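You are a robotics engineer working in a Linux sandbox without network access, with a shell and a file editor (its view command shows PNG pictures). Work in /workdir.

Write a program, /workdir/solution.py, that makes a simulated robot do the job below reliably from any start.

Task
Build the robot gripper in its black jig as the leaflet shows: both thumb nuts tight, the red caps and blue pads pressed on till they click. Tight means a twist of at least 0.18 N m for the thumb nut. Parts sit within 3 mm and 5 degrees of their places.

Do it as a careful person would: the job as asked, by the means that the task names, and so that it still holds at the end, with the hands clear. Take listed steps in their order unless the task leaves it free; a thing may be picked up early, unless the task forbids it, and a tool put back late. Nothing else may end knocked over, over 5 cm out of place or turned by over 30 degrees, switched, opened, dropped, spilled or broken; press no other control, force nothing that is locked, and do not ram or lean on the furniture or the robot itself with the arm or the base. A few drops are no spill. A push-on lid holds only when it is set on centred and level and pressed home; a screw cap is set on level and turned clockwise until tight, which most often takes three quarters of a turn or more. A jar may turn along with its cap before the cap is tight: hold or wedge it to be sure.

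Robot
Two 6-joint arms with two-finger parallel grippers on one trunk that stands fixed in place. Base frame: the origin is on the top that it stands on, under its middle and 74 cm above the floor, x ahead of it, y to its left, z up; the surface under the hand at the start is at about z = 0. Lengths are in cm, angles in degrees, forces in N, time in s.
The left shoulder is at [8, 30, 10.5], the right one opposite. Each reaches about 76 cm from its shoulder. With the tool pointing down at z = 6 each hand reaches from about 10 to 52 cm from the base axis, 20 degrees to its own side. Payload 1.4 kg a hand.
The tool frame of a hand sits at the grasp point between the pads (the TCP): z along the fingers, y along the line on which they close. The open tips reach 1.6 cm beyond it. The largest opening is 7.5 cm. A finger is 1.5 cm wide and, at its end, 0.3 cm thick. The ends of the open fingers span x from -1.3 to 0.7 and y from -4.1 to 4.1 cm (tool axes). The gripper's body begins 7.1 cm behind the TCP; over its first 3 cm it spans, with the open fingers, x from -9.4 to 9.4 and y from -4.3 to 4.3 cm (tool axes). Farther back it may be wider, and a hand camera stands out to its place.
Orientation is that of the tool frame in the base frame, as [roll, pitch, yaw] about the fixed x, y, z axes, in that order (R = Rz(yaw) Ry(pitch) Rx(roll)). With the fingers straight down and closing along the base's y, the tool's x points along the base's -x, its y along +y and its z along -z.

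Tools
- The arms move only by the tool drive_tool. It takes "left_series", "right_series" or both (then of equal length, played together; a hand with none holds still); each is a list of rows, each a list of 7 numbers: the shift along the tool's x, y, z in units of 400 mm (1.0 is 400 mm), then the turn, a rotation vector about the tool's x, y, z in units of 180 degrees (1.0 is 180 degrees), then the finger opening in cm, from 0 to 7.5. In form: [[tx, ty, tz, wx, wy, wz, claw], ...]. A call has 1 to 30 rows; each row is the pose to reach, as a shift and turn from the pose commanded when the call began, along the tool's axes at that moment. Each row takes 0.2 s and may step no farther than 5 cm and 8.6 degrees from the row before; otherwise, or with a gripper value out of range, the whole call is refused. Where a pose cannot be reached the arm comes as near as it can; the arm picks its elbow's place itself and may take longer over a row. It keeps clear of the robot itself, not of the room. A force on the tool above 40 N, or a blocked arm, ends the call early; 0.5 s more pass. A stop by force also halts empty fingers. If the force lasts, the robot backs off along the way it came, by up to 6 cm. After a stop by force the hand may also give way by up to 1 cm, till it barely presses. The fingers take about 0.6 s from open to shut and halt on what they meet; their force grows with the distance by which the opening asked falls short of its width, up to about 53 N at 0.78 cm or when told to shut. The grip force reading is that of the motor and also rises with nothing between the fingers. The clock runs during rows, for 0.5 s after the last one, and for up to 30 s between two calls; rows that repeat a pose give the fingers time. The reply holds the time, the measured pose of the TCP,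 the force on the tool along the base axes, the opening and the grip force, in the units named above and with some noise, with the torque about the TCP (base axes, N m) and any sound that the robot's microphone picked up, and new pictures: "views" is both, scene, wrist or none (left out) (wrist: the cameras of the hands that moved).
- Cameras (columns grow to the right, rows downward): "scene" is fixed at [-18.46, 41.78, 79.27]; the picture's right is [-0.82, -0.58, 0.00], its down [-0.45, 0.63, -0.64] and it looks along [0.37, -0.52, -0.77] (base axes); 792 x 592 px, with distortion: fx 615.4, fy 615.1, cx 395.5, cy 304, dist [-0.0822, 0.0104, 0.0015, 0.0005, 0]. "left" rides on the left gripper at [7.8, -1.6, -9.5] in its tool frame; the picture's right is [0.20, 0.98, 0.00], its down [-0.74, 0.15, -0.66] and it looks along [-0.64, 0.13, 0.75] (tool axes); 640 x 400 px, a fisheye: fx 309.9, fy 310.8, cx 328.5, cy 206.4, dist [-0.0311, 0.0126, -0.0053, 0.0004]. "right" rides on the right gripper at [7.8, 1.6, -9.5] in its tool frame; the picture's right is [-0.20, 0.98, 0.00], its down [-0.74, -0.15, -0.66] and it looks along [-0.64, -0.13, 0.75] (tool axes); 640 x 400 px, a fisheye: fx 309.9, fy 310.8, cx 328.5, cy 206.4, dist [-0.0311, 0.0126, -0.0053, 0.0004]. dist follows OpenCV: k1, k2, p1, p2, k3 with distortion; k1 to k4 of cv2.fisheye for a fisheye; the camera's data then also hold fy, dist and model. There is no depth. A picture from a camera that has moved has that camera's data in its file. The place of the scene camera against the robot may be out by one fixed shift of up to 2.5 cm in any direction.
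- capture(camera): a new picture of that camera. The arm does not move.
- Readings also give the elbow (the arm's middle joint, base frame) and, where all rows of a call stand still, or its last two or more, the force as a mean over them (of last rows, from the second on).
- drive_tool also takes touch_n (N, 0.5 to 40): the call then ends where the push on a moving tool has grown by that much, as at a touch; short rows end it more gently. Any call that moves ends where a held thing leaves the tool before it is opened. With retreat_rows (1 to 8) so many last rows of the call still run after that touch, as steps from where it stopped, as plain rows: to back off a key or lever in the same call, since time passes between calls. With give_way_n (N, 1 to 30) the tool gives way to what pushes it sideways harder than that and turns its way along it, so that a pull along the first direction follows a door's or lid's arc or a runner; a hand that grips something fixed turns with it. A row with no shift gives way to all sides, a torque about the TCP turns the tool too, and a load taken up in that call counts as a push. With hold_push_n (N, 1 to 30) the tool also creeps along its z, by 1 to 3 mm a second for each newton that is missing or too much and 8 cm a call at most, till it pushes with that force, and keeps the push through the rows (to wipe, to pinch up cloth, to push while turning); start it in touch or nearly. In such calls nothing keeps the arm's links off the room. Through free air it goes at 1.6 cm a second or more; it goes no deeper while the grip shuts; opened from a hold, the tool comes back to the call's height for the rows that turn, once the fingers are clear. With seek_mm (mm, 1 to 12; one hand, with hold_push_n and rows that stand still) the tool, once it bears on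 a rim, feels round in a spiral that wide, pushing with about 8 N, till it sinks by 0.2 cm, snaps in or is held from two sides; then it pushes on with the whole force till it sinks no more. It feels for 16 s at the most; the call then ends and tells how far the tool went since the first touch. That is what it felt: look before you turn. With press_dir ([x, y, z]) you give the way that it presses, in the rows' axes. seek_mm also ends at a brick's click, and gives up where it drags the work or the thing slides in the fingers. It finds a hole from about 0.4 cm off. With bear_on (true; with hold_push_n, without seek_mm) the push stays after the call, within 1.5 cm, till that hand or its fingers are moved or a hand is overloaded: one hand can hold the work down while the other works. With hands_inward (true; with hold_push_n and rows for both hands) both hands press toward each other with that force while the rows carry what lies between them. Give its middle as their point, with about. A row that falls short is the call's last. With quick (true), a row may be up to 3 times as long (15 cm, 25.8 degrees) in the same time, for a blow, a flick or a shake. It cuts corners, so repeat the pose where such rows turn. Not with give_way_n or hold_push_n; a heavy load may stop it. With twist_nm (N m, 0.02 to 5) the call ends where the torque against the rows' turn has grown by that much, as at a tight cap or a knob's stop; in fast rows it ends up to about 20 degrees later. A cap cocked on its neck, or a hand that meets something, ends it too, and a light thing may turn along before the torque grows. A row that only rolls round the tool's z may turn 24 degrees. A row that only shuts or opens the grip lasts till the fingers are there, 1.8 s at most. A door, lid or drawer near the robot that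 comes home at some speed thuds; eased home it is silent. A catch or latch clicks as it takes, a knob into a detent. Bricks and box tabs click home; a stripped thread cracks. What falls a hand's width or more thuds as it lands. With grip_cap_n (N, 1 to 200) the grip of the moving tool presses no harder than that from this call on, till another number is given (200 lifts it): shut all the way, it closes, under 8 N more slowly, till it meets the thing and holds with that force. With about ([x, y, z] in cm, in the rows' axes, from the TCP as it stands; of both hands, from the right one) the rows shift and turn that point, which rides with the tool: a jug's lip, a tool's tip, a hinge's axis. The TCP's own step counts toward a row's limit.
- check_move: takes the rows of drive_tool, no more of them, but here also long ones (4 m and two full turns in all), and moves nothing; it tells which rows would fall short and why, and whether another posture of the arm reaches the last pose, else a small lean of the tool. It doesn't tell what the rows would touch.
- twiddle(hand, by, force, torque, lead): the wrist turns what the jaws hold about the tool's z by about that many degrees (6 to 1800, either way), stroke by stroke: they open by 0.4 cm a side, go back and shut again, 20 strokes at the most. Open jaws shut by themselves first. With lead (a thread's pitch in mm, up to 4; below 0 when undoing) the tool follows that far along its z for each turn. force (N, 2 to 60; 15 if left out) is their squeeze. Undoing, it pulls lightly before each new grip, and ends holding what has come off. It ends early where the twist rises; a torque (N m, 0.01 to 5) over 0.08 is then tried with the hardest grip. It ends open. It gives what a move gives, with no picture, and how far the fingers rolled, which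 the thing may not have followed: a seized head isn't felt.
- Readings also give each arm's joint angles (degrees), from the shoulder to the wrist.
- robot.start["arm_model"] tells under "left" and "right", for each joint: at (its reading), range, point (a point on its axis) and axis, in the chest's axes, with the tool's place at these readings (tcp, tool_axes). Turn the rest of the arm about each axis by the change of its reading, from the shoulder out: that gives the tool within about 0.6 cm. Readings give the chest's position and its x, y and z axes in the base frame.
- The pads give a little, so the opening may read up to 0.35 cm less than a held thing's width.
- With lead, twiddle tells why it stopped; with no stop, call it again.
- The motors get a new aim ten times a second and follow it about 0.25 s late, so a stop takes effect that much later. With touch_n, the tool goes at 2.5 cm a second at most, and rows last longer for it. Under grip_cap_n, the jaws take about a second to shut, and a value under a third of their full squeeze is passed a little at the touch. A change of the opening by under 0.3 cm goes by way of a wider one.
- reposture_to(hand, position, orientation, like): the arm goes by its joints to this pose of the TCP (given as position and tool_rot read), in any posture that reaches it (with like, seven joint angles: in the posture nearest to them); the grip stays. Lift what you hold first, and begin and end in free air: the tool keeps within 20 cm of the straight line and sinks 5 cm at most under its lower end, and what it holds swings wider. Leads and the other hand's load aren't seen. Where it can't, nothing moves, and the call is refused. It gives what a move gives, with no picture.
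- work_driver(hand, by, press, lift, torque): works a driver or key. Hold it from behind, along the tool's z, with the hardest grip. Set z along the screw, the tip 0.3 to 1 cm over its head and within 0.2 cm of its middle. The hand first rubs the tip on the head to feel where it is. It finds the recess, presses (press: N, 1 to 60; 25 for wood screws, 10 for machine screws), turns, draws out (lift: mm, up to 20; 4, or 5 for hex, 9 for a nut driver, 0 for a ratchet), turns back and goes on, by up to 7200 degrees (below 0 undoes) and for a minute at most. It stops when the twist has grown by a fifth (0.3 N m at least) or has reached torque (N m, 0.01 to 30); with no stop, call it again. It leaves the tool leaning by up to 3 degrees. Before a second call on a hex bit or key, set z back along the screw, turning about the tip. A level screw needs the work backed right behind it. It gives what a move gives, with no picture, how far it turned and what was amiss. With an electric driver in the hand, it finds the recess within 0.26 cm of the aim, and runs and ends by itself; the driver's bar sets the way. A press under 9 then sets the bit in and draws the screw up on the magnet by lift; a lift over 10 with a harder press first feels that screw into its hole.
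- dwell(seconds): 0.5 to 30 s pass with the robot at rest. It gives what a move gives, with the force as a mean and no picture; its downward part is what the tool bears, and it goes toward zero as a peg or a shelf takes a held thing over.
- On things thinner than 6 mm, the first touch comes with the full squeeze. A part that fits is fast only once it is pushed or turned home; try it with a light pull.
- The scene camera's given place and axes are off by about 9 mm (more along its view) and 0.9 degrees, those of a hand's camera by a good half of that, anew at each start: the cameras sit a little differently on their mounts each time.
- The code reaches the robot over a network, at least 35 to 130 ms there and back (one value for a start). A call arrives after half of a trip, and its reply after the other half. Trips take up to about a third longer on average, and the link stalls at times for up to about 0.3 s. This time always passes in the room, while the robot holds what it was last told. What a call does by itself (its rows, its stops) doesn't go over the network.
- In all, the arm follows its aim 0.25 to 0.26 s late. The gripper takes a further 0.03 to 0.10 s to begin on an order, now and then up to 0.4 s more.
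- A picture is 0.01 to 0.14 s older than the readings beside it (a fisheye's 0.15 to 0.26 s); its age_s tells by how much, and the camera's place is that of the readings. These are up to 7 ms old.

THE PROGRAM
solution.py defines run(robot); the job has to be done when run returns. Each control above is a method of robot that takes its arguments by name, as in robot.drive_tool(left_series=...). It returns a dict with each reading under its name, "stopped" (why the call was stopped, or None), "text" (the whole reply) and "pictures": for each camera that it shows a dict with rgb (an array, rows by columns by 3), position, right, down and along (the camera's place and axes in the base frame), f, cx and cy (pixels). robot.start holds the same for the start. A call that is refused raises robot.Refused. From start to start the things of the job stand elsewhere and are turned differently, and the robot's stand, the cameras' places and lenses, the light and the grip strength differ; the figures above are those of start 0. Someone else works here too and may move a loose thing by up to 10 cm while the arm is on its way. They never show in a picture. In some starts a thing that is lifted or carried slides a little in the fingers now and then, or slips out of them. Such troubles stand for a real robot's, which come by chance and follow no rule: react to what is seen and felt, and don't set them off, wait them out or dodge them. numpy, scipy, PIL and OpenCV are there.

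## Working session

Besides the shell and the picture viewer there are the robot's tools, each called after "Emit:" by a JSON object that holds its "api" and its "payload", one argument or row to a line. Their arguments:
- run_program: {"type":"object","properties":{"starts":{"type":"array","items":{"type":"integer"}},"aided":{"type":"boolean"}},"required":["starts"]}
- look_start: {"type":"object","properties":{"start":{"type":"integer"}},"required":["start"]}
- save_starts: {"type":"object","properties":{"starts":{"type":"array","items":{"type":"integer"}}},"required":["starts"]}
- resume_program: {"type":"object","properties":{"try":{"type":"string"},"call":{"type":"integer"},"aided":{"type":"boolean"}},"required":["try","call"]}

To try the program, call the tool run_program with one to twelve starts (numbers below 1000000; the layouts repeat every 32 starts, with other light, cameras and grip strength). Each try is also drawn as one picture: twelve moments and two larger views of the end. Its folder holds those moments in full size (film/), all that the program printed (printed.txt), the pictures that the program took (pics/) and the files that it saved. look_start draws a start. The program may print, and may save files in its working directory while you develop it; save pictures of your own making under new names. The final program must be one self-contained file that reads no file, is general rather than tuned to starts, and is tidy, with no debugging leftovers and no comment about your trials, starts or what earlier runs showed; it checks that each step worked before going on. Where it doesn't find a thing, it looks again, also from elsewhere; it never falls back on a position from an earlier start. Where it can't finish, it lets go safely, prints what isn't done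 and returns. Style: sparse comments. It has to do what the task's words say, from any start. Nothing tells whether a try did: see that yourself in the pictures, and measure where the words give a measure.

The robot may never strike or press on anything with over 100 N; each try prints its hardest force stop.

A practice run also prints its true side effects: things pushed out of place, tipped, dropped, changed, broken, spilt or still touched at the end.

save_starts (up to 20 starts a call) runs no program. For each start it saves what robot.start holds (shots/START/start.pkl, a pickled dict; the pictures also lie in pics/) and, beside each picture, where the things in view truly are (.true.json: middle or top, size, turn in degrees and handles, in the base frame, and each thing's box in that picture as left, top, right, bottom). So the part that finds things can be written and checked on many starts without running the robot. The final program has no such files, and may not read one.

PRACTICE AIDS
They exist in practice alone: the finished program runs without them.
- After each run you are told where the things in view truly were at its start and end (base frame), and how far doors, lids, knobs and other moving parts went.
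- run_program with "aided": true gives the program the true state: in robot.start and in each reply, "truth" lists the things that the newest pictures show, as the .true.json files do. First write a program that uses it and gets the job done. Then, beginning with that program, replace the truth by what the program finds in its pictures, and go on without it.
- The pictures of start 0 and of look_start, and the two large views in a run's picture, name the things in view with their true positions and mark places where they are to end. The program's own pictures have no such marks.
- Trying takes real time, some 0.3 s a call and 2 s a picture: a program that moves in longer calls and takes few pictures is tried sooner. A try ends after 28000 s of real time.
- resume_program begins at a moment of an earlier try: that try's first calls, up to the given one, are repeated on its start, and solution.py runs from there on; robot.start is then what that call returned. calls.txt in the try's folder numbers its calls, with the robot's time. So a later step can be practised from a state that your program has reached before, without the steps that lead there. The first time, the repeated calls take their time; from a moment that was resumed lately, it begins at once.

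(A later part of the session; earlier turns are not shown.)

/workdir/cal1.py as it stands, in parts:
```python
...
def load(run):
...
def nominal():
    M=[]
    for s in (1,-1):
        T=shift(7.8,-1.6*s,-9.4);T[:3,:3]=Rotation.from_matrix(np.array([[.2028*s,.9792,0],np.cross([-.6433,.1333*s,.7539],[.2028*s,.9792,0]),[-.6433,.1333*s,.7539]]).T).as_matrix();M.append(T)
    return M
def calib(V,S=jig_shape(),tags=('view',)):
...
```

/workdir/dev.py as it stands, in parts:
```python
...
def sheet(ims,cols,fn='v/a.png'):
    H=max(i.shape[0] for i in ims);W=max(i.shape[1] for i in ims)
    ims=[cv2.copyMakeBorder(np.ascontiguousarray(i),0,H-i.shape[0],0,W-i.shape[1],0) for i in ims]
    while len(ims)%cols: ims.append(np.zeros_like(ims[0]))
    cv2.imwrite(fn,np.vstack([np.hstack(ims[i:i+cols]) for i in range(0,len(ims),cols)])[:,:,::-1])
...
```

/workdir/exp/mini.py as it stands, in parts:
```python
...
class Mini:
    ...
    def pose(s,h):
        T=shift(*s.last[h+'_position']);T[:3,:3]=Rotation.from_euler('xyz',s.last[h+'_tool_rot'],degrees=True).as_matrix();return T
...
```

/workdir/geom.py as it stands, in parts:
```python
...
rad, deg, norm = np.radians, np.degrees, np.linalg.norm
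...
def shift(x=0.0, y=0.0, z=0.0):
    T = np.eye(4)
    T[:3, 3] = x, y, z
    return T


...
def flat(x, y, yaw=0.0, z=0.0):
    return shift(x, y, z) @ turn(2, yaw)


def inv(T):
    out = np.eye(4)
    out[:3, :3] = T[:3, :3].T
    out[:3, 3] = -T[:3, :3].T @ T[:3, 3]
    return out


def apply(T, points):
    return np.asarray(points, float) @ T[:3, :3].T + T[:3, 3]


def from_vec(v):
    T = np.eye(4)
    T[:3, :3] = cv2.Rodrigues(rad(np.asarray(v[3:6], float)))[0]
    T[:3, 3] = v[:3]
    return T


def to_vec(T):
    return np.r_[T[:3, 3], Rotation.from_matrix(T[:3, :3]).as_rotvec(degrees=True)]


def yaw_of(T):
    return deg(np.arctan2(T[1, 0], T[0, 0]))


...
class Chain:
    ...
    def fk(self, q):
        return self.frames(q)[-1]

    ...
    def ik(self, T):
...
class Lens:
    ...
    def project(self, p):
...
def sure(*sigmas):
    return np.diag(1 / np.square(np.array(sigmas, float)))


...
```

```bash
cd /workdir && cat src/c_edges.py src/d_models.py src/e_calib.py
```

```text
# ---------------------------------------------------------------- shapes and their outlines

PAD = 64
ANY, DARK, BRIGHT, LINE = 0, 1, -1, 2   # what lies inside an edge; LINE is a thin bright mark


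def arc(centre, r, a0=0.0, a1=360.0, n=20):
    return np.asarray(centre) + r * heading(np.linspace(a0, a1, n, endpoint=a1 - a0 < 360)).T


def rounded(x0, x1, y0, y1, r):
    corners = (x1 - r, y1 - r), (x0 + r, y1 - r), (x0 + r, y0 + r), (x1 - r, y0 + r)
    return np.vstack([arc(c, r, 90 * i, 90 * i + 90, 5 if r else 1) for i, c in enumerate(corners)])


def stadium(a, b, r):
    way = deg(np.arctan2(b[1] - a[1], b[0] - a[0]))
    return np.vstack([arc(b, r, way - 90, way + 90, 11), arc(a, r, way + 90, way + 270, 11)])


def lifted(outline, z):
    return np.c_[outline, np.full(len(outline), float(z))]


class Shape:
    """Convex solids and surface marks, with points sampled along their edges."""

    def __init__(self, step=0.2):
        self.step = step
        self.solids, self.corners, self.rows = [], [], []

    def edge(self, a, b, na, nb, kind, crease):
        length = norm(b - a)
        n = max(1, int(length / self.step + 0.37))
        for t in (np.arange(n) + 0.5) / n:
            self.rows.append([*(a + t * (b - a)), *((b - a) / length), *na, *nb,
                              kind, crease, length / n / 0.2, len(self.solids)])

    def hull(self, points, kind=ANY, crease=True, drawn=True):
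        hull = ConvexHull(points)
        p, normals = hull.points, hull.equations[:, :3]
        edges = {}
        for i, face in enumerate(hull.simplices):
            for k, j in enumerate(hull.neighbors[i]):
                if i < j and normals[i] @ normals[j] < 0.9999:
                    edges[tuple(sorted(np.delete(face, k)))] = normals[i], normals[j]
        for (a, b), (na, nb) in sorted(edges.items()) if drawn else ():
            self.edge(p[a], p[b], na, nb, kind, crease and na @ nb < 0.5)
        self.solids.append(np.unique(hull.equations.round(5), axis=0))
        self.corners.append(p[hull.vertices])
        return self

    def prism(self, outline, z0, z1, **how):
        return self.hull(np.vstack([lifted(outline, z0), lifted(outline, z1)]), **how)

    def post(self, centre, r, z0, z1, taper=0.0, **how):
        rings = [lifted(arc(centre, r), z0), lifted(arc(centre, r), z1 - taper)]
        return self.hull(np.vstack(rings + [lifted(arc(centre, r - taper), z1)] * (taper > 0)), **how)

    def mark(self, outline, z, kind=ANY, closed=True):
        p = lifted(outline, z)
        for a, b in zip(p, np.roll(p, -1, 0)) if closed else zip(p, p[1:]):
            self.edge(a, b, np.cross(b - a, (0, 0, 1)) / norm(b - a), (0, 0, 1), kind, 2)
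        return self

    def done(self):
        r = np.array(self.rows).reshape(-1, 16)
        keep = np.ones(len(r), bool)
        for i, planes in enumerate(self.solids):
            for a, b in ((r[:, 6:9], r[:, 9:12]), (r[:, 9:12], r[:, 6:9])):
                inside = ((r[:, :3] + 0.06 * a - 0.03 * b) @ planes[:, :3].T + planes[:, 3] < 0).all(1)
                keep &= ~inside | (r[:, 15] == i) | (r[:, 13] == 2)
        r = r[keep]
        self.p, self.t, self.na, self.nb = r[:, :3], r[:, 3:6], r[:, 6:9], r[:, 9:12]
        self.kind, self.crease, self.weight = r[:, 12], r[:, 13], r[:, 14]
        self.planes = np.vstack(self.solids)
        self.starts = np.cumsum([0] + [len(s) for s in self.solids[:-1]])
        self.points = np.vstack(self.corners)
        return self

    def hides(self, eye, points, grow=-0.02):
        """Which of the points this shape hides from the eye (both in its own frame)."""
        at_eye = self.planes[:, :3] @ eye + self.planes[:, 3] - grow
        at_point = points @ self.planes[:, :3].T + self.planes[:, 3] - grow
        cross = at_eye / (at_eye - at_point + 1e-12)
        enter = np.where(at_eye > 0, np.where(at_point > 0, 2.0, cross), 0.0)
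        leave = np.where((at_eye <= 0) & (at_point > 0), cross, 1.0)
        return (np.maximum.reduceat(enter, self.starts, 1) < np.minimum.reduceat(leave, self.starts, 1)).any(1)


class Picture:
    def __init__(self, picture):
        self.rgb = picture["rgb"]
        self.lens = Lens(picture)
        self.given = given_pose(picture)
        mix = np.array([[0.33, 0.45, 0.22], [0.9, -0.9, 0.0], [0.45, 0.45, -0.9]], np.float32)
        self.colour = cv2.transform(cv2.GaussianBlur(self.rgb.astype(np.float32), (0, 0), 0.6), mix)
        self.maps = None

    def edge_maps(self):
        """How much of an edge each pixel lies on or beside, for twelve directions."""
        if self.maps is None:
            scale = np.sqrt(self.colour[..., :1] / 100 + 0.2) * 8
            gx, gy = (cv2.Sobel(self.colour, -1, *d) / scale for d in ((1, 0), (0, 1)))
            xx, xy, yy = (cv2.GaussianBlur((a * b).sum(2), (0, 0), 0.8) for a, b in ((gx, gx), (gx, gy), (gy, gy)))
            strength = np.maximum(((xx - yy) ** 2 + 4 * xy ** 2) ** 0.25 - 1.5, 0)
            strength /= strength + 4
            double = np.arctan2(2 * xy, xx - yy)
            self.maps = np.zeros((12, strength.shape[0] + 2 * PAD, strength.shape[1] + 2 * PAD), np.float32)
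            for k in range(12):
                m = strength * np.maximum(np.cos(double - np.float32(k * np.pi / 6)), 0) ** 2
                self.maps[k, PAD:-PAD, PAD:-PAD] = cv2.GaussianBlur(cv2.dilate(m, np.ones((2, 2))), (0, 0), 1.0)
        return self.maps

    def shows(self, uv, margin=4):
        w, h = self.lens.size
        ok = (uv > margin).all(-1) & (uv < np.array([w, h]) - 1 - margin).all(-1)
        return ok & (norm(uv - self.lens.c, axis=-1) < 312 - margin) if self.lens.fisheye else ok


class Trace:
    """The edges of a shape that a picture should show, and the picture's edges near them.

    `pose` and the poses of the `blockers` (shape, pose, margin) are in the camera's frame.
    """

    def __init__(self, picture, shape, pose, blockers=(), every=1):
        self.picture = picture
        eye = inv(pose)[:3, 3]
        sight = eye - shape.p
        fa, fb = (shape.na * sight).sum(1), (shape.nb * sight).sum(1)
        rim = (fa * fb < 0) & (shape.crease < 2)
        drawn = rim | (shape.crease == 1) & (fa > 0) & (fb > 0) | (shape.crease == 2) & (fb > 0)
        i = np.flatnonzero(drawn)[::every]
        self.whole = shape.weight[i].sum()
        i = i[picture.shows(picture.lens.project(apply(pose, shape.p[i])))]
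        i = i[~shape.hides(eye, shape.p[i])]
        for other, place, margin in blockers:
            back = inv(place)
            i = i[~other.hides(back[:3, 3], apply(back @ pose, shape.p[i]), margin)]
        self.index, self.p, self.weight, self.rim = i, shape.p[i], shape.weight[i], rim[i]
        mark = shape.crease[i] == 2
        self.kind = np.where(self.rim | mark, shape.kind[i], ANY)
        self.uv = self.pixels(pose)
        along = picture.lens.project(apply(pose, self.p + 0.01 * shape.t[i])) - self.uv
        self.along = along / (norm(along, axis=1, keepdims=True) + 1e-9)
        self.normal = self.along[:, ::-1] * (1, -1)
        out = shape.na[i] + shape.nb[i] * ~mark[:, None]
        out = picture.lens.project(apply(pose, self.p + 0.01 * out)) - self.uv
        self.normal *= np.where((out * self.normal).sum(1) < 0, -1, 1)[:, None]
        self.weight = self.weight * np.clip(norm(along, axis=1) * 100 * norm(sight[i], axis=1)
                                            / picture.lens.f[0], 0, 1)

    def pixels(self, pose):
        return self.picture.lens.project(apply(pose, self.p))

    def slide(self, reach):
        """The shift in the picture that lays the outline best on edges, and its score."""
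        maps = self.picture.edge_maps()
        ways = np.round(np.arctan2(self.normal[:, 1], self.normal[:, 0]) * 12 / np.pi).astype(int) % 12
        total = np.zeros((2 * reach + 1, 2 * reach + 1), np.float32)
        for k, (u, v), w in zip(ways, np.round(self.uv + 0.5).astype(int) + PAD, self.weight.astype(np.float32)):
            total += w * maps[k, v - reach:v + reach + 1, u - reach:u + reach + 1]
        v, u = np.unravel_index(total.argmax(), total.shape)
        return np.array([u - reach, v - reach], float), total[v, u] / (self.weight.sum() + 1)

    def profile(self, reach):
        """Edge strength at whole pixels along each normal."""
        s = np.arange(-reach - 2, reach + 3)
        at = self.uv[:, None] + s[:, None] * self.normal[:, None]
        c = sum(sample(self.picture.colour, at + k * self.along[:, None]) for k in (-1.2, 0, 1.2)) / 3
        slope = (c[:, 3:-1] - c[:, 1:-3]) / 2
        light = c[..., 0]
        ridge = light[:, 2:-2] - np.maximum(light[:, :-4], light[:, 4:]) / 2 - (light[:, :-4] + light[:, 4:]) / 4
        kind = self.kind[:, None]
        strength = np.where(kind == ANY, norm(slope, axis=2), np.where(kind == LINE, ridge, slope[..., 0] * kind))
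        return strength, np.sqrt(light[:, 2:-2] / 100 + 0.2)

    def search(self, reach):
        strength, scale = self.profile(reach + 1)
        a, b, c = strength[:, :-2], strength[:, 1:-1], strength[:, 2:]
        peak = np.where((b > a) & (b >= c), b / scale[:, 1:-1], 0)
        place = np.arange(-reach, reach + 1) + 0.5 * (a - c) / np.minimum(a - 2 * b + c, -1e-6)
        best = np.argsort(-peak, axis=1)[:, :4]
        self.offsets = np.clip(np.take_along_axis(place, best, 1), -reach - 1, reach + 1)
        peak = np.maximum(np.take_along_axis(peak, best, 1) - 1.5, 0)
        self.strengths = peak / (peak + 5) * np.sqrt(peak / (peak[:, :1] + 1e-6))
        return self

    def moved(self, pose):
        return ((self.pixels(pose) - self.uv) * self.normal).sum(1)

    def match(self, moved, spread):
        """Each point's distance to its likely edge, and how likely that edge is."""
        gap = self.offsets - moved[:, None]
        like = self.strengths * np.exp(-0.5 * (gap / spread) ** 2)
        total = like.sum(1)
        return (like * gap).sum(1) / (total + 1e-9), total / (total + 0.15)

    def support(self, pose):
        """The share of the outline in view that lies on an edge of the picture."""
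        return float(self.weight @ self.match(self.moved(pose), 0.8)[1] / (self.weight.sum() + 1e-9))


class Fit:
    """A shape's pose in a camera's frame, refined on the picture's edges.

    `prior` and `info` are inverse covariances of a small move in the shape's own frame.
    """

    def __init__(self, picture, shape, pose, prior, blockers=(), reaches=(6, 3), mean=None):
        mean = pose if mean is None else mean
        steps = np.diag([0.01, 0.01, 0.01, 0.1, 0.1, 0.1])
        self.info, self.support, self.seen, self.pose = np.zeros((6, 6)), 0.0, 0.0, pose
        for reach in reaches:
            self.trace = trace = Trace(picture, shape, pose, blockers)
            if len(trace.p) < 6:
                return
            trace.search(reach)
            J = np.stack([trace.moved(pose @ from_vec(d)) / d.sum() for d in steps], 1)
            for spread in np.geomspace(reach / 2, max(0.7, reach / 6), 6):
                gap, trust = trace.match(trace.moved(pose), spread)
                w = trace.weight * trust * 0.5 / max(1.0, spread)
                self.info = J.T @ (J * w[:, None])
                pull = J.T @ (w * gap) - prior @ to_vec(inv(mean) @ pose)
                pose = pose @ from_vec(np.linalg.solve(self.info + prior, pull))
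        self.pose, self.support, self.seen = pose, trace.support(pose), trace.weight.sum()


def sure(*sigmas):
    return np.diag(1 / np.square(np.array(sigmas, float)))


def panned(picture, pose, uv, step):
    """The pose after a turn about the camera that moves pixel uv by step."""
    a, b = picture.lens.rays([uv, uv + step])
    return from_vec(np.r_[0, 0, 0, deg(np.cross(a, b))]) @ pose


# ---------------------------------------------------------------- the kit

def jig_shape():
    s = Shape(0.3)
    s.prism(rounded(-9.477, 9.477, -10.722, 10.722, 0.66), -0.83, 0, kind=DARK, crease=False)
    for m in (1, -1):
        s.mark(rounded(m * 3.734 - 0.851, m * 3.734 + 0.851, 2.52, 9.4, 0.31), 0, LINE)
        s.mark(stadium((m * 3.738, 1.682), (m * 6.846, 0.495), 0.947), 0, LINE)
        for y in (-9.57, 9.57):
            s.mark(arc((m * 8.322, y), 0.458, n=12), 0.27, BRIGHT)
    s.mark(np.array([(-1.2, -8.3), (-1.2, -9.043), (1.2, -9.043), (1.2, -8.3)]), 0, LINE, False)
    return s.done()


# ---------------------------------------------------------------- calibration

JIG_TOP = 0.8
MASSES = ((1, (0, 0, 13), 1.0), (2, (12, 0, 6), 0.9), (3, (2, 0, -5), 0.4), (5, (0, 0, -5), 1.05))
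AXES = 2, 1, 1, 1, 0, 2


def twists(frames, axes, T):
    """How a turn of one degree about each of these axes moves T, in T's own frame."""
    a = np.array([f[:3, k] for f, k in zip(frames, axes)])
    arm = T[:3, 3] - np.array([f[:3, 3] for f in frames])
    return np.c_[rad(np.cross(a, arm)) @ T[:3, :3], a @ T[:3, :3]].T


def carried(A, B):
    """Turns a small move of frame A into the move of B, which rides on it (each in its own frame)."""
    return np.c_[np.r_[B[:3, :3].T @ A[:3, :3], np.zeros((3, 3))], twists([A] * 3, range(3), B)]


class Calibration:
    """Finds the jig's place, and each arm's joint offsets, sag, play and camera mount.

    Parameters of an arm: 6 offsets, 3 sags, 6 plays, 6 for the mount; then the jig's x, y and yaw.
    """

    MEAN = np.r_[np.zeros(6), 0.0, 0.0, 0.0, np.zeros(6), np.zeros(6)]
    SIGMA = np.r_[2.5, 2, 2, 4, 3, 3, 0.3, 0.3, 0.3, [0.1] * 6, 0.6, 0.6, 0.6, 1, 1, 1]
    LOOSE = np.array([0.07, 0.05, 0.05, 0.1, 0.1, 0.1])

    def __init__(self, chains, mounts):
        self.chains, self.nominal = chains, mounts
        self.mean = np.r_[self.MEAN, self.MEAN, 0, 0, 0]
        self.prior = sure(*self.SIGMA, *self.SIGMA, 3, 3, 5)
        self.x, self.cov = self.mean.copy(), np.linalg.inv(self.prior)
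        self.sights = []

    def expect_jig(self, pose):
        self.x[42:] = self.mean[42:] = *pose[:2, 3], yaw_of(pose)

    @property
    def jig(self):
        return flat(*self.x[42:], JIG_TOP)

    def mount(self, i):
        return self.nominal[i] @ from_vec(self.x[21 * i + 15:21 * i + 21])

    def terms(self, i, q, lash):
        frames = self.chains[i].frames(q)
        sag = np.zeros((6, 3))
        for link, centre, mass in MASSES:
            for j in range(1, min(link, 3) + 1):
                lever = (apply(frames[link], centre) - frames[j][:3, 3]) @ frames[0][:3, 0]
                sag[j, j - 1] += 0.0981 * mass * lever
        return np.c_[np.eye(6), sag, np.diag(lash)]

    def error(self, i, q, lash):
        return self.terms(i, q, lash) @ self.x[21 * i:21 * i + 15]

    def tool(self, i, q, lash):
        return self.chains[i].fk(q + self.error(i, q, lash))

    def jacobians(self, i, q, terms, seen):
        """Where a thing seen from the camera lies, and how joints and parameters move it."""
        frames = self.chains[i].frames(q + terms @ self.x[21 * i:21 * i + 15])
        camera = frames[-1] @ self.mount(i)
        place = camera @ seen
        by_joint = twists(frames[:6], AXES, place)
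        J = np.zeros((6, 45))
        J[:, 21 * i:21 * i + 21] = np.c_[by_joint @ terms, carried(camera, place)]
        return place, by_joint, J

    def doubt(self, i, q, lash, seen, on_jig=False):
        """Covariance of a thing's place in the camera's frame, as the arm's model gives it."""
        place, by_joint, J = self.jacobians(i, q, self.terms(i, q, lash), seen)
        if on_jig:
            J[:, 42:] = -self.by_jig(place)
        return J @ self.cov @ J.T + (by_joint * self.LOOSE ** 2) @ by_joint.T + 1e-4 * np.eye(6)

    def by_jig(self, place):
        return carried(shift(*self.jig[:3, 3]), place)[:, [0, 1, 5]]

    def add(self, what, i, q, lash, fit):
        """`what` was seen: the jig, the hand's own fingers, or a thing lying on the table."""
        cov = np.linalg.inv(fit.info + 1e-3 * np.eye(6)) + np.diag([1e-4] * 3 + [1e-3] * 3)
        self.sights.append((what, i, q, self.terms(i, q, lash), fit.pose, cov))

    def solve(self, rounds=1):
        for _ in range(rounds):
            H, g = self.prior.copy(), self.prior @ (self.mean - self.x)
            for what, i, q, terms, seen, cov in self.sights:
                place, by_joint, J = self.jacobians(i, q, terms, seen)
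                rows = slice(0, 6)
                if what == "fingers":
                    J[:, 21 * i:21 * i + 15] = 0
                    gap = to_vec(inv(self.mount(i) @ seen))
                else:
                    cov = cov + (by_joint * self.LOOSE ** 2) @ by_joint.T
                    if what == "jig":
                        J[:, 42:] = -self.by_jig(place)
                        gap = to_vec(inv(place) @ self.jig)
                    else:
                        rows = slice(2, 5)
                        gap = to_vec(inv(place) @ flat(*place[:2, 3], yaw_of(place)))
                J, gap, W = J[rows], gap[rows], np.linalg.inv(cov[rows, rows])
                spread = np.linalg.inv(cov[rows, rows] + J @ self.cov @ J.T)
                W /= 1 + gap @ spread @ gap / 25
                H += J.T @ W @ J
                g += J.T @ W @ gap
            self.cov = np.linalg.inv(H)
            self.x = self.x + self.cov @ g
```

```bash
cd /workdir && cat dev.py mm.py exp/mini.py cal1.py prep.py
```

```text
import pickle,json
from geom import *
np.set_printoptions(precision=2,suppress=True,linewidth=200)
def ortho(rgb,lens,cam,F,xr,yr,ppc):
    """picture of plane z=0 of frame F; image up=+y of F, right=+x"""
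    xs=np.arange(xr[0],xr[1],1/ppc);ys=np.arange(yr[1],yr[0],-1/ppc)
    X,Y=np.meshgrid(xs,ys);P=np.stack([X,Y,0*X],-1)
    uv=lens.project(apply(inv(cam)@F,P)).astype(np.float32)
    return cv2.remap(rgb,uv,None,cv2.INTER_CUBIC)
def grid(im,xr,yr,ppc,step=1,col=(0,255,0)):
    im=im.copy()
    for x in np.arange(np.ceil(xr[0]),xr[1],step):
        for y in np.arange(np.ceil(yr[0]),yr[1],step):
            cv2.circle(im,(int(round((x-xr[0])*ppc)),int(round((yr[1]-y)*ppc))),1,col,-1)
        cv2.putText(im,'%g'%x,(int((x-xr[0])*ppc)-5,12),0,.35,col,1)
    for y in np.arange(np.ceil(yr[0]),yr[1],step): cv2.putText(im,'%g'%y,(0,int((yr[1]-y)*ppc)+4),0,.35,col,1)
    return im
def sheet(ims,cols,fn='v/a.png'):
    H=max(i.shape[0] for i in ims);W=max(i.shape[1] for i in ims)
    ims=[cv2.copyMakeBorder(np.ascontiguousarray(i),0,H-i.shape[0],0,W-i.shape[1],0) for i in ims]
    while len(ims)%cols: ims.append(np.zeros_like(ims[0]))
    cv2.imwrite(fn,np.vstack([np.hstack(ims[i:i+cols]) for i in range(0,len(ims),cols)])[:,:,::-1])
def draw(pic,traces,scale=3,box=None,pad=25):
    if box is None:
        uv=np.vstack([t.uv for t in traces]+[np.zeros((0,2))]); 
        if len(uv)==0: uv=np.array([[300,180],[340,220]])
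        lo=np.maximum(uv.min(0)-pad,0).astype(int);hi=(uv.max(0)+pad).astype(int);box=(*lo,*hi)
    x0,y0,x1,y1=box
    im=cv2.resize(pic.rgb[y0:y1,x0:x1],None,fx=scale,fy=scale,interpolation=cv2.INTER_CUBIC)
    for t in traces:
        w=t.match(np.zeros(len(t.uv)),.8)[1] if hasattr(t,'offsets') else np.ones(len(t.uv))
        for (u,v),k in zip(t.uv,w):
            cv2.circle(im,(int(((u-x0+.5)*scale-.5)*8),int(((v-y0+.5)*scale-.5)*8)),6,(0,255,0) if k>.4 else (255,0,255),-1,cv2.LINE_AA,3)
    return im
import sys,cv2,numpy as np
# usage: mm.py out cols scale rot180 files...
out,cols,sc,rot=sys.argv[1],int(sys.argv[2]),float(sys.argv[3]),int(sys.argv[4])
ims=[]
for f in sys.argv[5:]:
    im=cv2.imread(f)
    if rot: im=im[::-1,::-1].copy()
    im=cv2.resize(im,None,fx=sc,fy=sc,interpolation=cv2.INTER_CUBIC if sc>1 else cv2.INTER_AREA)
    cv2.putText(im,f.split('/')[-1][:-4],(5,18),0,0.6,(0,255,255),2)
    ims.append(im)
H=max(i.shape[0] for i in ims);W=max(i.shape[1] for i in ims)
ims=[cv2.copyMakeBorder(i,0,H-i.shape[0],0,W-i.shape[1],0) for i in ims]
while len(ims)%cols: ims.append(np.zeros_like(ims[0]))
cv2.imwrite(out,np.vstack([np.hstack(ims[i:i+cols]) for i in range(0,len(ims),cols)]))
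import pickle,time
class Mini:
    def __init__(s,robot):
        s.robot=robot;s.log=[];s.ch={'left':Chain(1),'right':Chain(-1)};s.last=robot.start
        s.cmd={h:s.pose(h) for h in s.ch};s.g={'left':7.5,'right':7.5}
    def pose(s,h):
        T=shift(*s.last[h+'_position']);T[:3,:3]=Rotation.from_euler('xyz',s.last[h+'_tool_rot'],degrees=True).as_matrix();return T
    def play(s,h,poses,pic=False,tag='',g=None,**kw):
        if g is not None: s.g[h]=g
        while poses:
            part,poses=poses[:28],poses[28:]
            rows=[[*(v[:3]/40),*(v[3:]/180),s.g[h]] for v in [to_vec(inv(s.cmd[h])@T) for T in part]]
            r=s.robot.drive_tool(**{h+'_series':rows},views='wrist' if pic and not poses else 'none',**kw)
            s.last=r;s.cmd[h]=part[-1]
            if 'out of reach' in r['text'] or r['stopped']:
                print(tag,h,r['stopped'],[l for l in r['text'].split('\n') if 'reach' in l]);s.cmd[h]=s.pose(h);poses=[]
        s.log.append((tag,h,s.cmd[h],dict(r)))
        return r
    def path(s,h,A,B,v=3.5,w=7):
        c=s.ch[h];a,b=c.polar(A),c.polar(B);n=1
        while True:
            P=[c.from_polar(a+(b-a)*k/n) for k in range(n+1)]
            d=np.array([to_vec(inv(P[k])@P[k+1]) for k in range(n)])
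            if norm(d[:,:3],axis=1).max()<v and norm(d[:,3:],axis=1).max()<w: return P[1:]
            n+=1
    def go(s,h,T,pic=False,tag='',g=None,hold=0):
        P=s.path(h,s.cmd[h],T)
        if min(s.ch[h].slack(x) for x in P)<1.5: print('skip',tag,h,T[:3,3],s.ch[h].ik(T));return None
        return s.play(h,P+[T]*(2 if pic else hold),pic,tag,g)
    def save(s): pickle.dump((s.robot.start,s.log),open('log.pkl','wb'))
from dev import *
import sys
HS=('left','right')
def load(run):
    st,log=pickle.load(open(f'runs/{run}/log.pkl','rb'))
    out=[];ch=[Chain(1),Chain(-1)]
    for i,h in enumerate(HS):
        V=[(tag,C,r) for tag,hh,C,r in log if hh==h]
        a=np.percentile(np.array([r['pictures'][h]['rgb'].mean(2) for t,C,r in V if r.get('pictures') and r[h+'_grip_width']>7]),97,axis=0)
        mask=cv2.dilate(((a<95)&(np.arange(400)[:,None]>120)).astype(np.uint8),np.ones((9,9)))>0
        prev=ch[i].joints(st[h+'_joint angles']);lash=np.zeros(6)
        for tag,C,r in V:
            q=ch[i].ik(read_pose(r,h));lash=np.clip(lash+(q-prev)/.15,-1,1);prev=q
            if not r.get('pictures'): continue
            p=Picture(r['pictures'][h]);p.mask=mask
            def shows(uv,margin=4,p=p):
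                ok=Picture.shows(p,uv);i=np.clip(uv.astype(int),0,[639,399]);return ok&~p.mask[i[:,1],i[:,0]]
            p.shows=shows
            out.append(dict(i=i,h=h,tag=tag,pic=p,q=q,lash=lash.copy(),grip=r[h+'_grip_width'],t=r['time']))
    return out
def nominal():
    M=[]
    for s in (1,-1):
        T=shift(7.8,-1.6*s,-9.4);T[:3,:3]=Rotation.from_matrix(np.array([[.2028*s,.9792,0],np.cross([-.6433,.1333*s,.7539],[.2028*s,.9792,0]),[-.6433,.1333*s,.7539]]).T).as_matrix();M.append(T)
    return M
def calib(V,S=jig_shape(),tags=('view',)):
    cal=Calibration([Chain(1),Chain(-1)],nominal());cal.expect_jig(flat(33,-2.6,-92))
    for v in V:
        if v['tag'] not in tags: continue
        p=v['pic'];i=v['i'];P0=inv(cal.tool(i,v['q'],v['lash'])@cal.mount(i))@cal.jig
        if sum(s[1]==i for s in cal.sights)<3:
            best=None
            for dz in (-2,0,2):
                for yaw in (-6,-3,0,3,6):
                    P=P0@flat(0,0,yaw,dz);t=Trace(p,S,P,every=3);d,sc=t.slide(60)
                    if best is None or sc>best[0]: best=(sc,panned(p,P,t.uv.mean(0),d))
            P0=best[1];p.maps=None
        f=Fit(p,S,P0,sure(2,2,2,4,4,4),reaches=(12,8,5,3));v['fit']=f
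        if f.support>.7: cal.add('jig',i,v['q'],v['lash'],f);cal.solve(2)
    cal.solve(3)
    for v in V: v['tool']=cal.tool(v['i'],v['q'],v['lash']);v['cam']=v['tool']@cal.mount(v['i'])
    return cal
if __name__=='__main__':
  for run in sys.argv[1:]:
    V=load(run);cal=calib(V)
    print(run,len(cal.sights),cal.x[42:])
    for i in (0,1):
        x=cal.x[21*i:];print(' off',x[:6],'sag',x[6:9],'lash',x[9:15],'mount',x[15:21])
        E=np.array([to_vec(inv(v['cam']@v['fit'].pose)@cal.jig) for v in V if v['i']==i and 'fit' in v and v['fit'].support>.7]);print('   res',E.std(0))
    S0=list(cal.sights)
    for sc in (.99,.995,1,1.005,1.01):
        cal.sights=[(a,b,c,d,shift(*(P[:3,3]*(sc-1)))@P,e) for a,b,c,d,P,e in S0];cal.solve(3)
        print(sc,'%.3f'%np.sqrt(np.mean([norm(to_vec(inv(cal.jacobians(b,c,d,P)[0])@cal.jig)[:3])**2 for a,b,c,d,P,e in cal.sights])),end='; ')
    print()
from cal1 import *
out=[]
for run in ('007_start9','007_start105'):
    V=load(run);cal=calib(V)
    for v in V:
        p=v['pic'];del p.shows;p.maps=None;v['run']=run;v['mount']=cal.mount(v['i']);v.pop('fit',None);v['jig']=cal.jig
    out+=V
pickle.dump(out,open('views.pkl','wb'))
```

```bash
cd /workdir && cat kinfit2.py jigba3.py exp/e2.py; ls runs; ls runs/007_start9 | head -30; ls v | head -50
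```

```text
from dev import *
from scipy.optimize import least_squares
import os
from cal1 import *
if not os.path.exists('jigobs.pkl'):
    O={}
    for run in ('007_start9','006_start9','006_start41','006_start73','007_start105'):
        V=load(run);cal=calib(V)
        O[run]=[(v['i'],v['q'],v['lash'],v['fit'].pose,cal.terms(v['i'],v['q'],v['lash'])) for v in V if 'fit' in v and v['fit'].support>.7]
    pickle.dump(O,open('jigobs.pkl','wb'))
O=pickle.load(open('jigobs.pkl','rb'));M=nominal()
def fk(c,q,e):
    T=shift(*c.base)@from_vec(e[0])@turn(2,q[0])
    T=T@shift(2)@from_vec(e[1])@turn(1,q[1])
    T=T@shift(z=UPPER)@from_vec(e[2])@turn(1,q[2]-90)
    T=T@shift(FORE[0],0,FORE[1])@from_vec(e[3])@turn(1,q[3]-90)
    T=T@shift(z=-WRIST)@from_vec(e[4])@turn(0,q[4])@from_vec(e[5])@turn(2,q[5])
    return T@DOWN@shift(*HAND)
groups={'none':[],'basez':[2],'basetilt':[3,4],'bz+tilt':[2,3,4],'j2':[6,7,9,11],'j3':[14,15,17],'j4':[18,21,23],'j5':[24,25,26,29],'j6':[30,31,34],'all':[2,3,4,6,7,9,11,14,15,17,18,21,23,24,25,26,29,30,31,34]}
for i in (0,1):
    c=Chain(1-2*i);D=[(k,o) for k,runs in enumerate((('007_start9','006_start9'),('006_start41',),('006_start73',),('007_start105',))) for r in runs for o in O[r] if o[0]==i]
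    for name,idx in groups.items():
        def res(x,raw=False):
            e=np.zeros(36);e[idx]=x[42:];e=e.reshape(6,6);J=flat(34+x[39],-5+x[40],-92,.8);o=[]
            X=[M[i]@from_vec(x[15+6*k:21+6*k]) for k in range(4)]
            for k,(_,q,lash,P,terms) in D:
                o.append(to_vec(inv(fk(c,q+terms@x[:15],e)@X[k]@P)@J))
            o=np.array(o)
            return o if raw else np.r_[(o/[.04,.04,.04,.1,.1,.1]).ravel(),x/4]
        x=least_squares(res,np.zeros(42+len(idx)),max_nfev=5).x
        print(i,name.ljust(8),res(x,1).std(0)*10,x[:9],x[39:41],x[42:])
from jigba2 import *
V=sum([load(s) for s in (9,41,73)],[])
for v,P in zip(V,pickle.load(open('jigposes.pkl','rb'))): v['P']=P
keys=[k for k in G if k not in('w','y1')]
for it,reach in enumerate((6,5,4,3,3,2)):
    S=jig_shape(G);dS=[]
    for k in keys:
        S2=jig_shape({**G,k:G[k]+1e-4});dS.append((S2.p-S.p)/1e-4 if S2.p.shape==S.p.shape and abs(S2.p-S.p).max()<1e-3 else 0*S.p)
        if not dS[-1].any(): print('bad',k)
    H=np.eye(len(keys))*1;b=np.zeros(len(keys));sup=[]
    for v in V:
        p=v['pic'];f=Fit(p,S,v['P'],sure(2,2,2,4,4,4),reaches=(reach,));v['P']=P=f.pose;sup.append(f.support);v['f']=f
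        if v['tag']!='view' or f.support<(.2 if it<2 else .4): continue
        t=Trace(p,S,P).search(reach);gap,tr=t.match(np.zeros(len(t.p)),max(.7,reach/3));w=t.weight*tr
        Jp=np.stack([t.moved(P@from_vec(d))/1e-3 for d in np.eye(6)*1e-3],1)
        Jg=np.stack([((p.lens.project(apply(P,t.p+1e-3*d[t.index]))-t.uv)*t.normal).sum(1)/1e-3 for d in dS],1)
        Jg=Jg-Jp@np.linalg.solve(Jp.T@(Jp*w[:,None]),Jp.T@(Jg*w[:,None]))
        H+=Jg.T@(Jg*w[:,None]);b+=Jg.T@(w*gap)
    for k,d in zip(keys,np.linalg.solve(H,b)): G[k]+=d*1.3
    print(np.percentile(sup,[0,5,25,50,90]),{k:round(float(x),3) for k,x in G.items()})
pickle.dump((G,[{**{k:v[k] for k in ('s','h','tag','q','tool','cmd','P','force')},'given':v['pic'].given,'info':v['f'].info,'sup':v['f'].support} for v in V]),open('jigfit.pkl','wb'))
o=np.argsort(sup)
sheet([draw(V[i]['pic'],[V[i]['f'].trace],1.5,(0,0,640,400)) for i in (o[0],o[10],o[100],o[-5])],2)
def run(robot):
    m=Mini(robot);rng=np.random.default_rng(2)
    def safe(T): return max(apply(T,[[9,0,-9],[-9,0,-9],[0,5,-9],[0,-5,-9],[-9,0,-25]])[:,0])<51 and min(norm(apply(T,[[9,0,-9],[-9,0,-9],[0,0,0]])[:,:2],axis=1))>9
    def views(h,P,n,tag,zr,pr=(-25,12),sp=2,back=(0,3)):
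        c=m.ch[h];az=deg(np.arctan2(P[1]-c.base[1],P[0]-6));k=0
        for yaw in np.linspace(-112,112,n):
          for t in range(300):
            p=np.array([*P,0])+[*rng.uniform(-sp,sp,2),rng.uniform(*zr)];y=az+yaw*(1-t/400)
            p[:2]+=heading(y)*rng.uniform(*back)
            T=tool_pose(p,y,rng.uniform(*pr),rng.uniform(-8,8))
            if c.slack(T)<4 or not safe(T): continue
            path=m.path(h,m.cmd[h],T)
            if min(c.slack(x) for x in path)<3 or min(x[2,3] for x in path)<min(zr[0],6.5)-.1: continue
            m.go(h,T,pic=True,tag=tag);break
    def up(h):
        T=m.cmd[h].copy();T[2,3]=max(T[2,3],9);m.go(h,T)
    h='right'
    m.go(h,tool_pose([30,-20,11],30));views(h,(33,-1),12,'view',(7,14),(-30,5),5,(-3,0));up(h)
    for tag,P,zr in (('palm',(14.6,-2.1),(7,9)),('pad',(19.2,-14.1),(5,6)),('link',(24.6,-20.2),(5,6)),('rack',(34.5,-29),(7,8))):
        views(h,P,7,tag,zr,back=(-3,2));up(h)
    m.go(h,tool_pose([26,-40,11],0))
    h='left'
    m.go(h,tool_pose([30,20,11],-30));views(h,(33,-1),12,'view',(7,14),(-30,5),5,(-3,0));up(h)
    for tag,P,zr in (('finger',(40.5,13.8),(6.5,7.5)),('nut',(30.2,20.2),(4.5,5.5)),('cap',(20.2,9.3),(4.5,5.5)),('cover',(10.2,12.8),(6,8))):
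        views(h,P,7,tag,zr,back=(-3,2));up(h)
    # the left camera looks at the right hand
    m.go('left',tool_pose([30,14,12],-80,8))
    for yaw in (0,45,90,135,-45):
        if m.go('right',tool_pose([30,-10,5],yaw),pic=True,tag='handR'):
            r=m.go('left',m.cmd['left'],pic=True,tag='handL')
    m.go('right',tool_pose([30,-10,5],0),g=0,hold=4);m.go('right',m.cmd['right'],pic=True,tag='handR');m.go('left',m.cmd['left'],pic=True,tag='handL')
    m.go('right',tool_pose([30,-20,10],0))
    for h,sg in (('right',-1),('left',1)):
        m.go(h,tool_pose([22,sg*48,11],sg*40,-5))
        for g in [7.5,5,3,1.5,0]:
            m.go(h,m.cmd[h],g=g,hold=4);m.go(h,m.cmd[h],pic=True,tag='grip')
    m.save()
002_start1
004_start0
005_start0
005_start32
006_start41
006_start73
006_start9
007_start105
007_start9
calls.txt
film
film.png
log.pkl
pics
printed.txt
solution.py
a.png
b.png
m0.png
m1.png
m2.png
m3.png
```

View /workdir/start0/pics/000_scene.png

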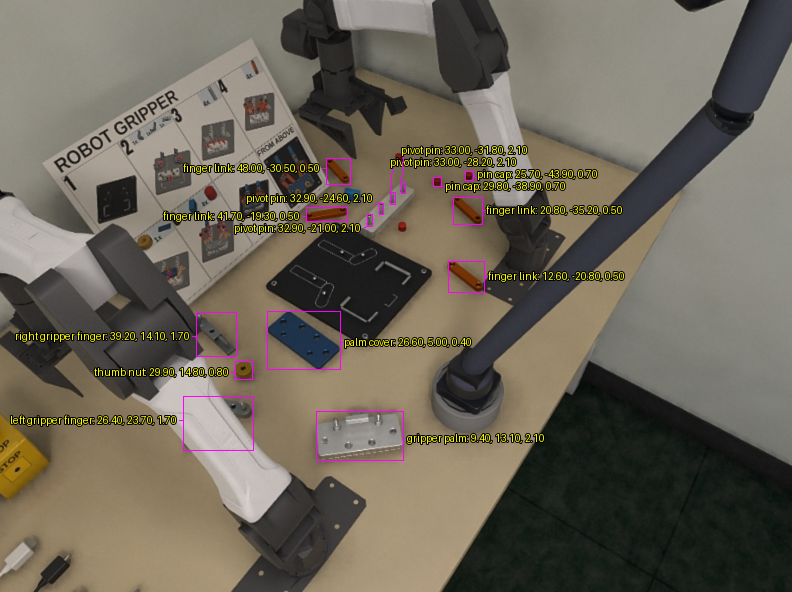

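```bash
cd /workdir && cat > src/e_calib.py <<'EOF'


# ---------------------------------------------------------------- calibration

JIG_TOP = 0.8
MASSES = ((1, (0, 0, 13), 1.0), (2, (12, 0, 6), 0.9), (3, (2, 0, -5), 0.4), (5, (0, 0, -5), 1.05))
AXES = 2, 1, 1, 1, 0, 2


def twists(frames, axes, T):
    """How a turn of one degree about each of these axes moves T, in T's own frame."""
    a = np.array([f[:3, k] for f, k in zip(frames, axes)])
    arm = T[:3, 3] - np.array([f[:3, 3] for f in frames])
    return np.c_[rad(np.cross(a, arm)) @ T[:3, :3], a @ T[:3, :3]].T


def carried(A, B):
    """Turns a small move of frame A into the move of B, which rides on it (each in its own frame)."""
    return np.c_[np.r_[B[:3, :3].T @ A[:3, :3], np.zeros((3, 3))], twists([A] * 3, range(3), B)]


class Calibration:
    """Finds the jig's place, and for each arm what its readings leave out.

    An arm has 6 joint offsets, 3 sags, 6 plays, 6 numbers for its camera's mount and 5 for its foot.
    """

    MEAN = np.r_[np.zeros(6), 0.0, 0.0, 0.5, -0.1, [-0.04] * 5, np.zeros(11)]
    SIGMA = np.r_[2.5, 2, 2, 4, 3, 3, 0.3, 0.3, 0.5, [0.05] * 6, 0.6, 0.6, 0.6, 1, 1, 1, 0.5, 0.5, 0.5, 0.7, 0.7]
    LOOSE = np.array([0.07, 0.05, 0.05, 0.1, 0.1, 0.1])

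    def __init__(self, chains, mounts):
        self.chains, self.nominal = chains, mounts
        self.mean = np.r_[self.MEAN, self.MEAN, 0, 0, 0]
        self.prior = sure(*self.SIGMA, *self.SIGMA, 3, 3, 5)
        self.x, self.cov = self.mean.copy(), np.linalg.inv(self.prior)
        self.sights = []

    def expect_jig(self, pose):
        self.x[-3:] = self.mean[-3:] = *pose[:2, 3], yaw_of(pose)

    @property
    def jig(self):
        return flat(*self.x[-3:], JIG_TOP)

    def own(self, i):
        return self.x[26 * i:26 * i + 26]

    def mount(self, i):
        return self.nominal[i] @ from_vec(self.own(i)[15:21])

    def foot(self, i):
        base = shift(*self.chains[i].base[:2])
        return base @ from_vec(np.r_[self.own(i)[21:], 0]) @ inv(base)

    def terms(self, i, q, lash):
        frames = self.chains[i].frames(q)
        sag = np.zeros((6, 3))
        for link, centre, mass in MASSES:
            for j in range(1, min(link, 3) + 1):
                lever = (apply(frames[link], centre) - frames[j][:3, 3]) @ frames[0][:3, 0]
                sag[j, j - 1] += 0.0981 * mass * lever
        return np.c_[np.eye(6), sag, np.diag(lash)]

    def error(self, i, q, lash):
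        return self.terms(i, q, lash) @ self.own(i)[:15]

    def tool(self, i, q, lash):
        return self.foot(i) @ self.chains[i].fk(q + self.error(i, q, lash))

    def joints_for(self, i, tool, lash=np.zeros(6)):
        """The joint readings at which the tool truly has this pose."""
        true = self.chains[i].ik(inv(self.foot(i)) @ tool)
        return None if true is None else true - self.error(i, true - self.own(i)[:6], lash)

    def jacobians(self, i, q, terms, seen):
        """Where a thing seen from the camera lies, and how joints and parameters move it."""
        foot = self.foot(i)
        frames = foot @ np.array(self.chains[i].frames(q + terms @ self.own(i)[:15]))
        camera = frames[-1] @ self.mount(i)
        place = camera @ seen
        by_joint = twists(frames[:6], AXES, place)
        by_foot = carried(foot @ shift(*self.chains[i].base[:2]), place)[:, :5]
        J = np.zeros((6, len(self.x)))
        J[:, 26 * i:26 * i + 26] = np.c_[by_joint @ terms, carried(camera, place), by_foot]
        return place, by_joint, J

    def doubt(self, i, q, lash, seen, on_jig=False):
        """Covariance of a thing's place in the camera's frame, as the arm's model gives it."""
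        place, by_joint, J = self.jacobians(i, q, self.terms(i, q, lash), seen)
        if on_jig:
            J[:, -3:] = -self.by_jig(place)
        return J @ self.cov @ J.T + (by_joint * self.LOOSE ** 2) @ by_joint.T + 1e-4 * np.eye(6)

    def by_jig(self, place):
        return carried(shift(*self.jig[:3, 3]), place)[:, [0, 1, 5]]

    def add(self, what, i, q, lash, fit):
        """`what` was seen: the jig, the hand's own fingers, or a thing lying on the table."""
        cov = np.linalg.inv(fit.info + 1e-3 * np.eye(6)) + np.diag([1e-4] * 3 + [1e-3] * 3)
        self.sights.append((what, i, q, self.terms(i, q, lash), fit.pose, cov))

    def solve(self, rounds=1):
        for _ in range(rounds):
            H, g = self.prior.copy(), self.prior @ (self.mean - self.x)
            for what, i, q, terms, seen, cov in self.sights:
                place, by_joint, J = self.jacobians(i, q, terms, seen)
                rows = slice(0, 6)
                if what == "fingers":
                    J *= np.isin(np.arange(len(self.x)) - 26 * i, range(15, 21))
                    gap = to_vec(inv(self.mount(i) @ seen))
                else:
                    cov = cov + (by_joint * self.LOOSE ** 2) @ by_joint.T
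                    if what == "jig":
                        J[:, -3:] = -self.by_jig(place)
                        gap = to_vec(inv(place) @ self.jig)
                    else:
                        rows = slice(2, 5)
                        gap = to_vec(inv(place) @ flat(*place[:2, 3], yaw_of(place)))
                J, gap, W = J[rows], gap[rows], np.linalg.inv(cov[rows, rows])
                spread = np.linalg.inv(cov[rows, rows] + J @ self.cov @ J.T)
                W /= 1 + gap @ spread @ gap / 25
                H += J.T @ W @ J
                g += J.T @ W @ gap
            self.cov = np.linalg.inv(H)
            self.x = self.x + self.cov @ g
EOF
cat src/[a-e]_*.py > geom.py
python - <<'EOF'
import re
s=open('cal1.py').read()
s=s[:s.index("if __name__")]+'''if __name__=='__main__':
  for run in sys.argv[1:]:
    V=load(run);cal=calib(V)
    print(run,len(cal.sights),cal.x[-3:])
    for i in (0,1):
        x=cal.own(i);print(' off',x[:6],'sag',x[6:9],'lash',x[9:15],'mount',x[15:21],'foot',x[21:])
        E=np.array([to_vec(inv(v['cam']@v['fit'].pose)@cal.jig) for v in V if v['i']==i and 'fit' in v and v['fit'].support>.7]);print('   res',E.std(0)*10)
'''
open('cal1.py','w').write(s)
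EOF
time python cal1.py 007_start9 007_start105 006_start41 006_start73
```

```text
007_start9 24 [ 33.95  -5.17 -92.48]
 off [-2.15  0.37  0.37 -5.96 -0.1   1.06] sag [ 0.04 -0.11  0.58] lash [-0.07 -0.01 -0.02 -0.03 -0.06 -0.03] mount [-0.19 -0.19  0.08  0.02 -0.06 -0.05] foot [-0.23  0.01  0.07  0.27 -0.95]
   res [0.46 0.5  0.3  0.83 0.85 0.68]
 off [-2.7  -0.4   0.69  0.45  0.97  3.86] sag [0.04 0.06 0.74] lash [-0.14 -0.06 -0.07 -0.05 -0.06 -0.04] mount [-0.3   0.53 -0.21 -0.95 -0.08 -0.39] foot [ 0.21  0.06 -0.11 -0.3  -0.29]
   res [0.33 0.2  0.62 1.18 0.95 0.64]
007_start105 24 [ 33.88  -5.21 -92.54]
 off [-2.28  0.22 -0.01 -5.82 -0.02  1.22] sag [ 0.06 -0.06  0.7 ] lash [-0.11 -0.03 -0.01 -0.02 -0.04 -0.03] mount [ 0.13 -0.28  0.32 -0.74  0.21 -0.1 ] foot [-0.23  0.03  0.05  0.25 -0.92]
   res [0.33 0.44 0.23 0.64 0.75 0.31]
 off [-2.57 -0.31  0.51  0.92  0.86  3.55] sag [0.04 0.01 0.88] lash [-0.11 -0.03 -0.02 -0.04 -0.06 -0.03] mount [ 0.19  0.46 -0.04 -0.1   0.48 -0.24] foot [ 0.21  0.04 -0.19 -0.1  -0.35]
   res [0.36 0.28 0.22 1.01 1.21 0.8 ]
006_start41 52 [ 33.88  -5.25 -92.68]
 off [-2.32 -0.52  0.05 -6.03  0.04  1.09] sag [0.08 0.01 0.38] lash [-0.11 -0.02 -0.01  0.01 -0.04 -0.03] mount [-0.2   0.17  0.46 -0.3   0.05  0.02] foot [-0.25  0.   -0.09  0.44 -0.61]
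   res [0.37 0.35 0.34 0.96 1.18 1.03]
 off [-2.77 -0.25  0.67  1.5   1.05  3.64] sag [ 0.05 -0.13  0.79] lash [-0.13 -0.03 -0.01 -0.05 -0.05 -0.03] mount [-0.18  0.35  0.54 -0.3   0.71  0.25] foot [ 0.22  0.07 -0.42 -0.05 -0.6 ]
   res [0.31 0.25 0.28 0.96 1.09 0.81]
006_start73 52 [ 33.89  -5.33 -92.65]
 off [-2.35 -0.28 -0.04 -5.91  0.04  0.9 ] sag [ 0.07 -0.03  0.47] lash [-0.09 -0.01 -0.01 -0.01 -0.04 -0.04] mount [-0.49  0.57  0.72 -0.46 -0.25 -0.02] foot [-0.25 -0.01 -0.03  0.38 -0.65]
   res [0.31 0.42 0.18 0.8  1.11 0.74]
 off [-2.84 -0.41  0.91  1.47  1.    3.98] sag [ 0.07 -0.15  0.85] lash [-0.13 -0.02  0.01 -0.05 -0.04 -0.03] mount [-0.01 -0.62 -0.33 -0.25  0.32 -0.33] foot [ 0.22  0.09 -0.46  0.   -0.61]
   res [0.23 0.27 0.16 1.14 0.89 0.54]
real	0m16.681s
user	0m14.432s
sys	0m2.221s
```

```bash
cd /workdir && python prep.py && cat > look.py <<'EOF'
from dev import *
V=pickle.load(open('views.pkl','rb'))
def crops(tag,P,half=60,scale=4,run=None,idx=None):
    out=[]
    for k,v in enumerate([v for v in V if v['tag']==tag and (run is None or v['run']==run)]):
        if idx is not None and k not in idx: continue
        uv=v['pic'].lens.project(apply(inv(v['cam']),P));u,w=uv.astype(int)
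        im=cv2.copyMakeBorder(v['pic'].rgb,400,400,400,400,0)[w+400-half:w+400+half,u+400-half:u+400+half][::-1,::-1]
        im=cv2.resize(im,None,fx=scale,fy=scale,interpolation=cv2.INTER_CUBIC);cv2.putText(im,str(k),(4,16),0,.6,(255,255,0),2);out.append(im)
    return out
EOF
python - <<'EOF'
from look import *
sheet(crops('palm',(15,-3.5,1.5),130,1.9,idx=(0,2,3,4,6,7,9,10,12)),3)
EOF
```

```text
(no output)
```

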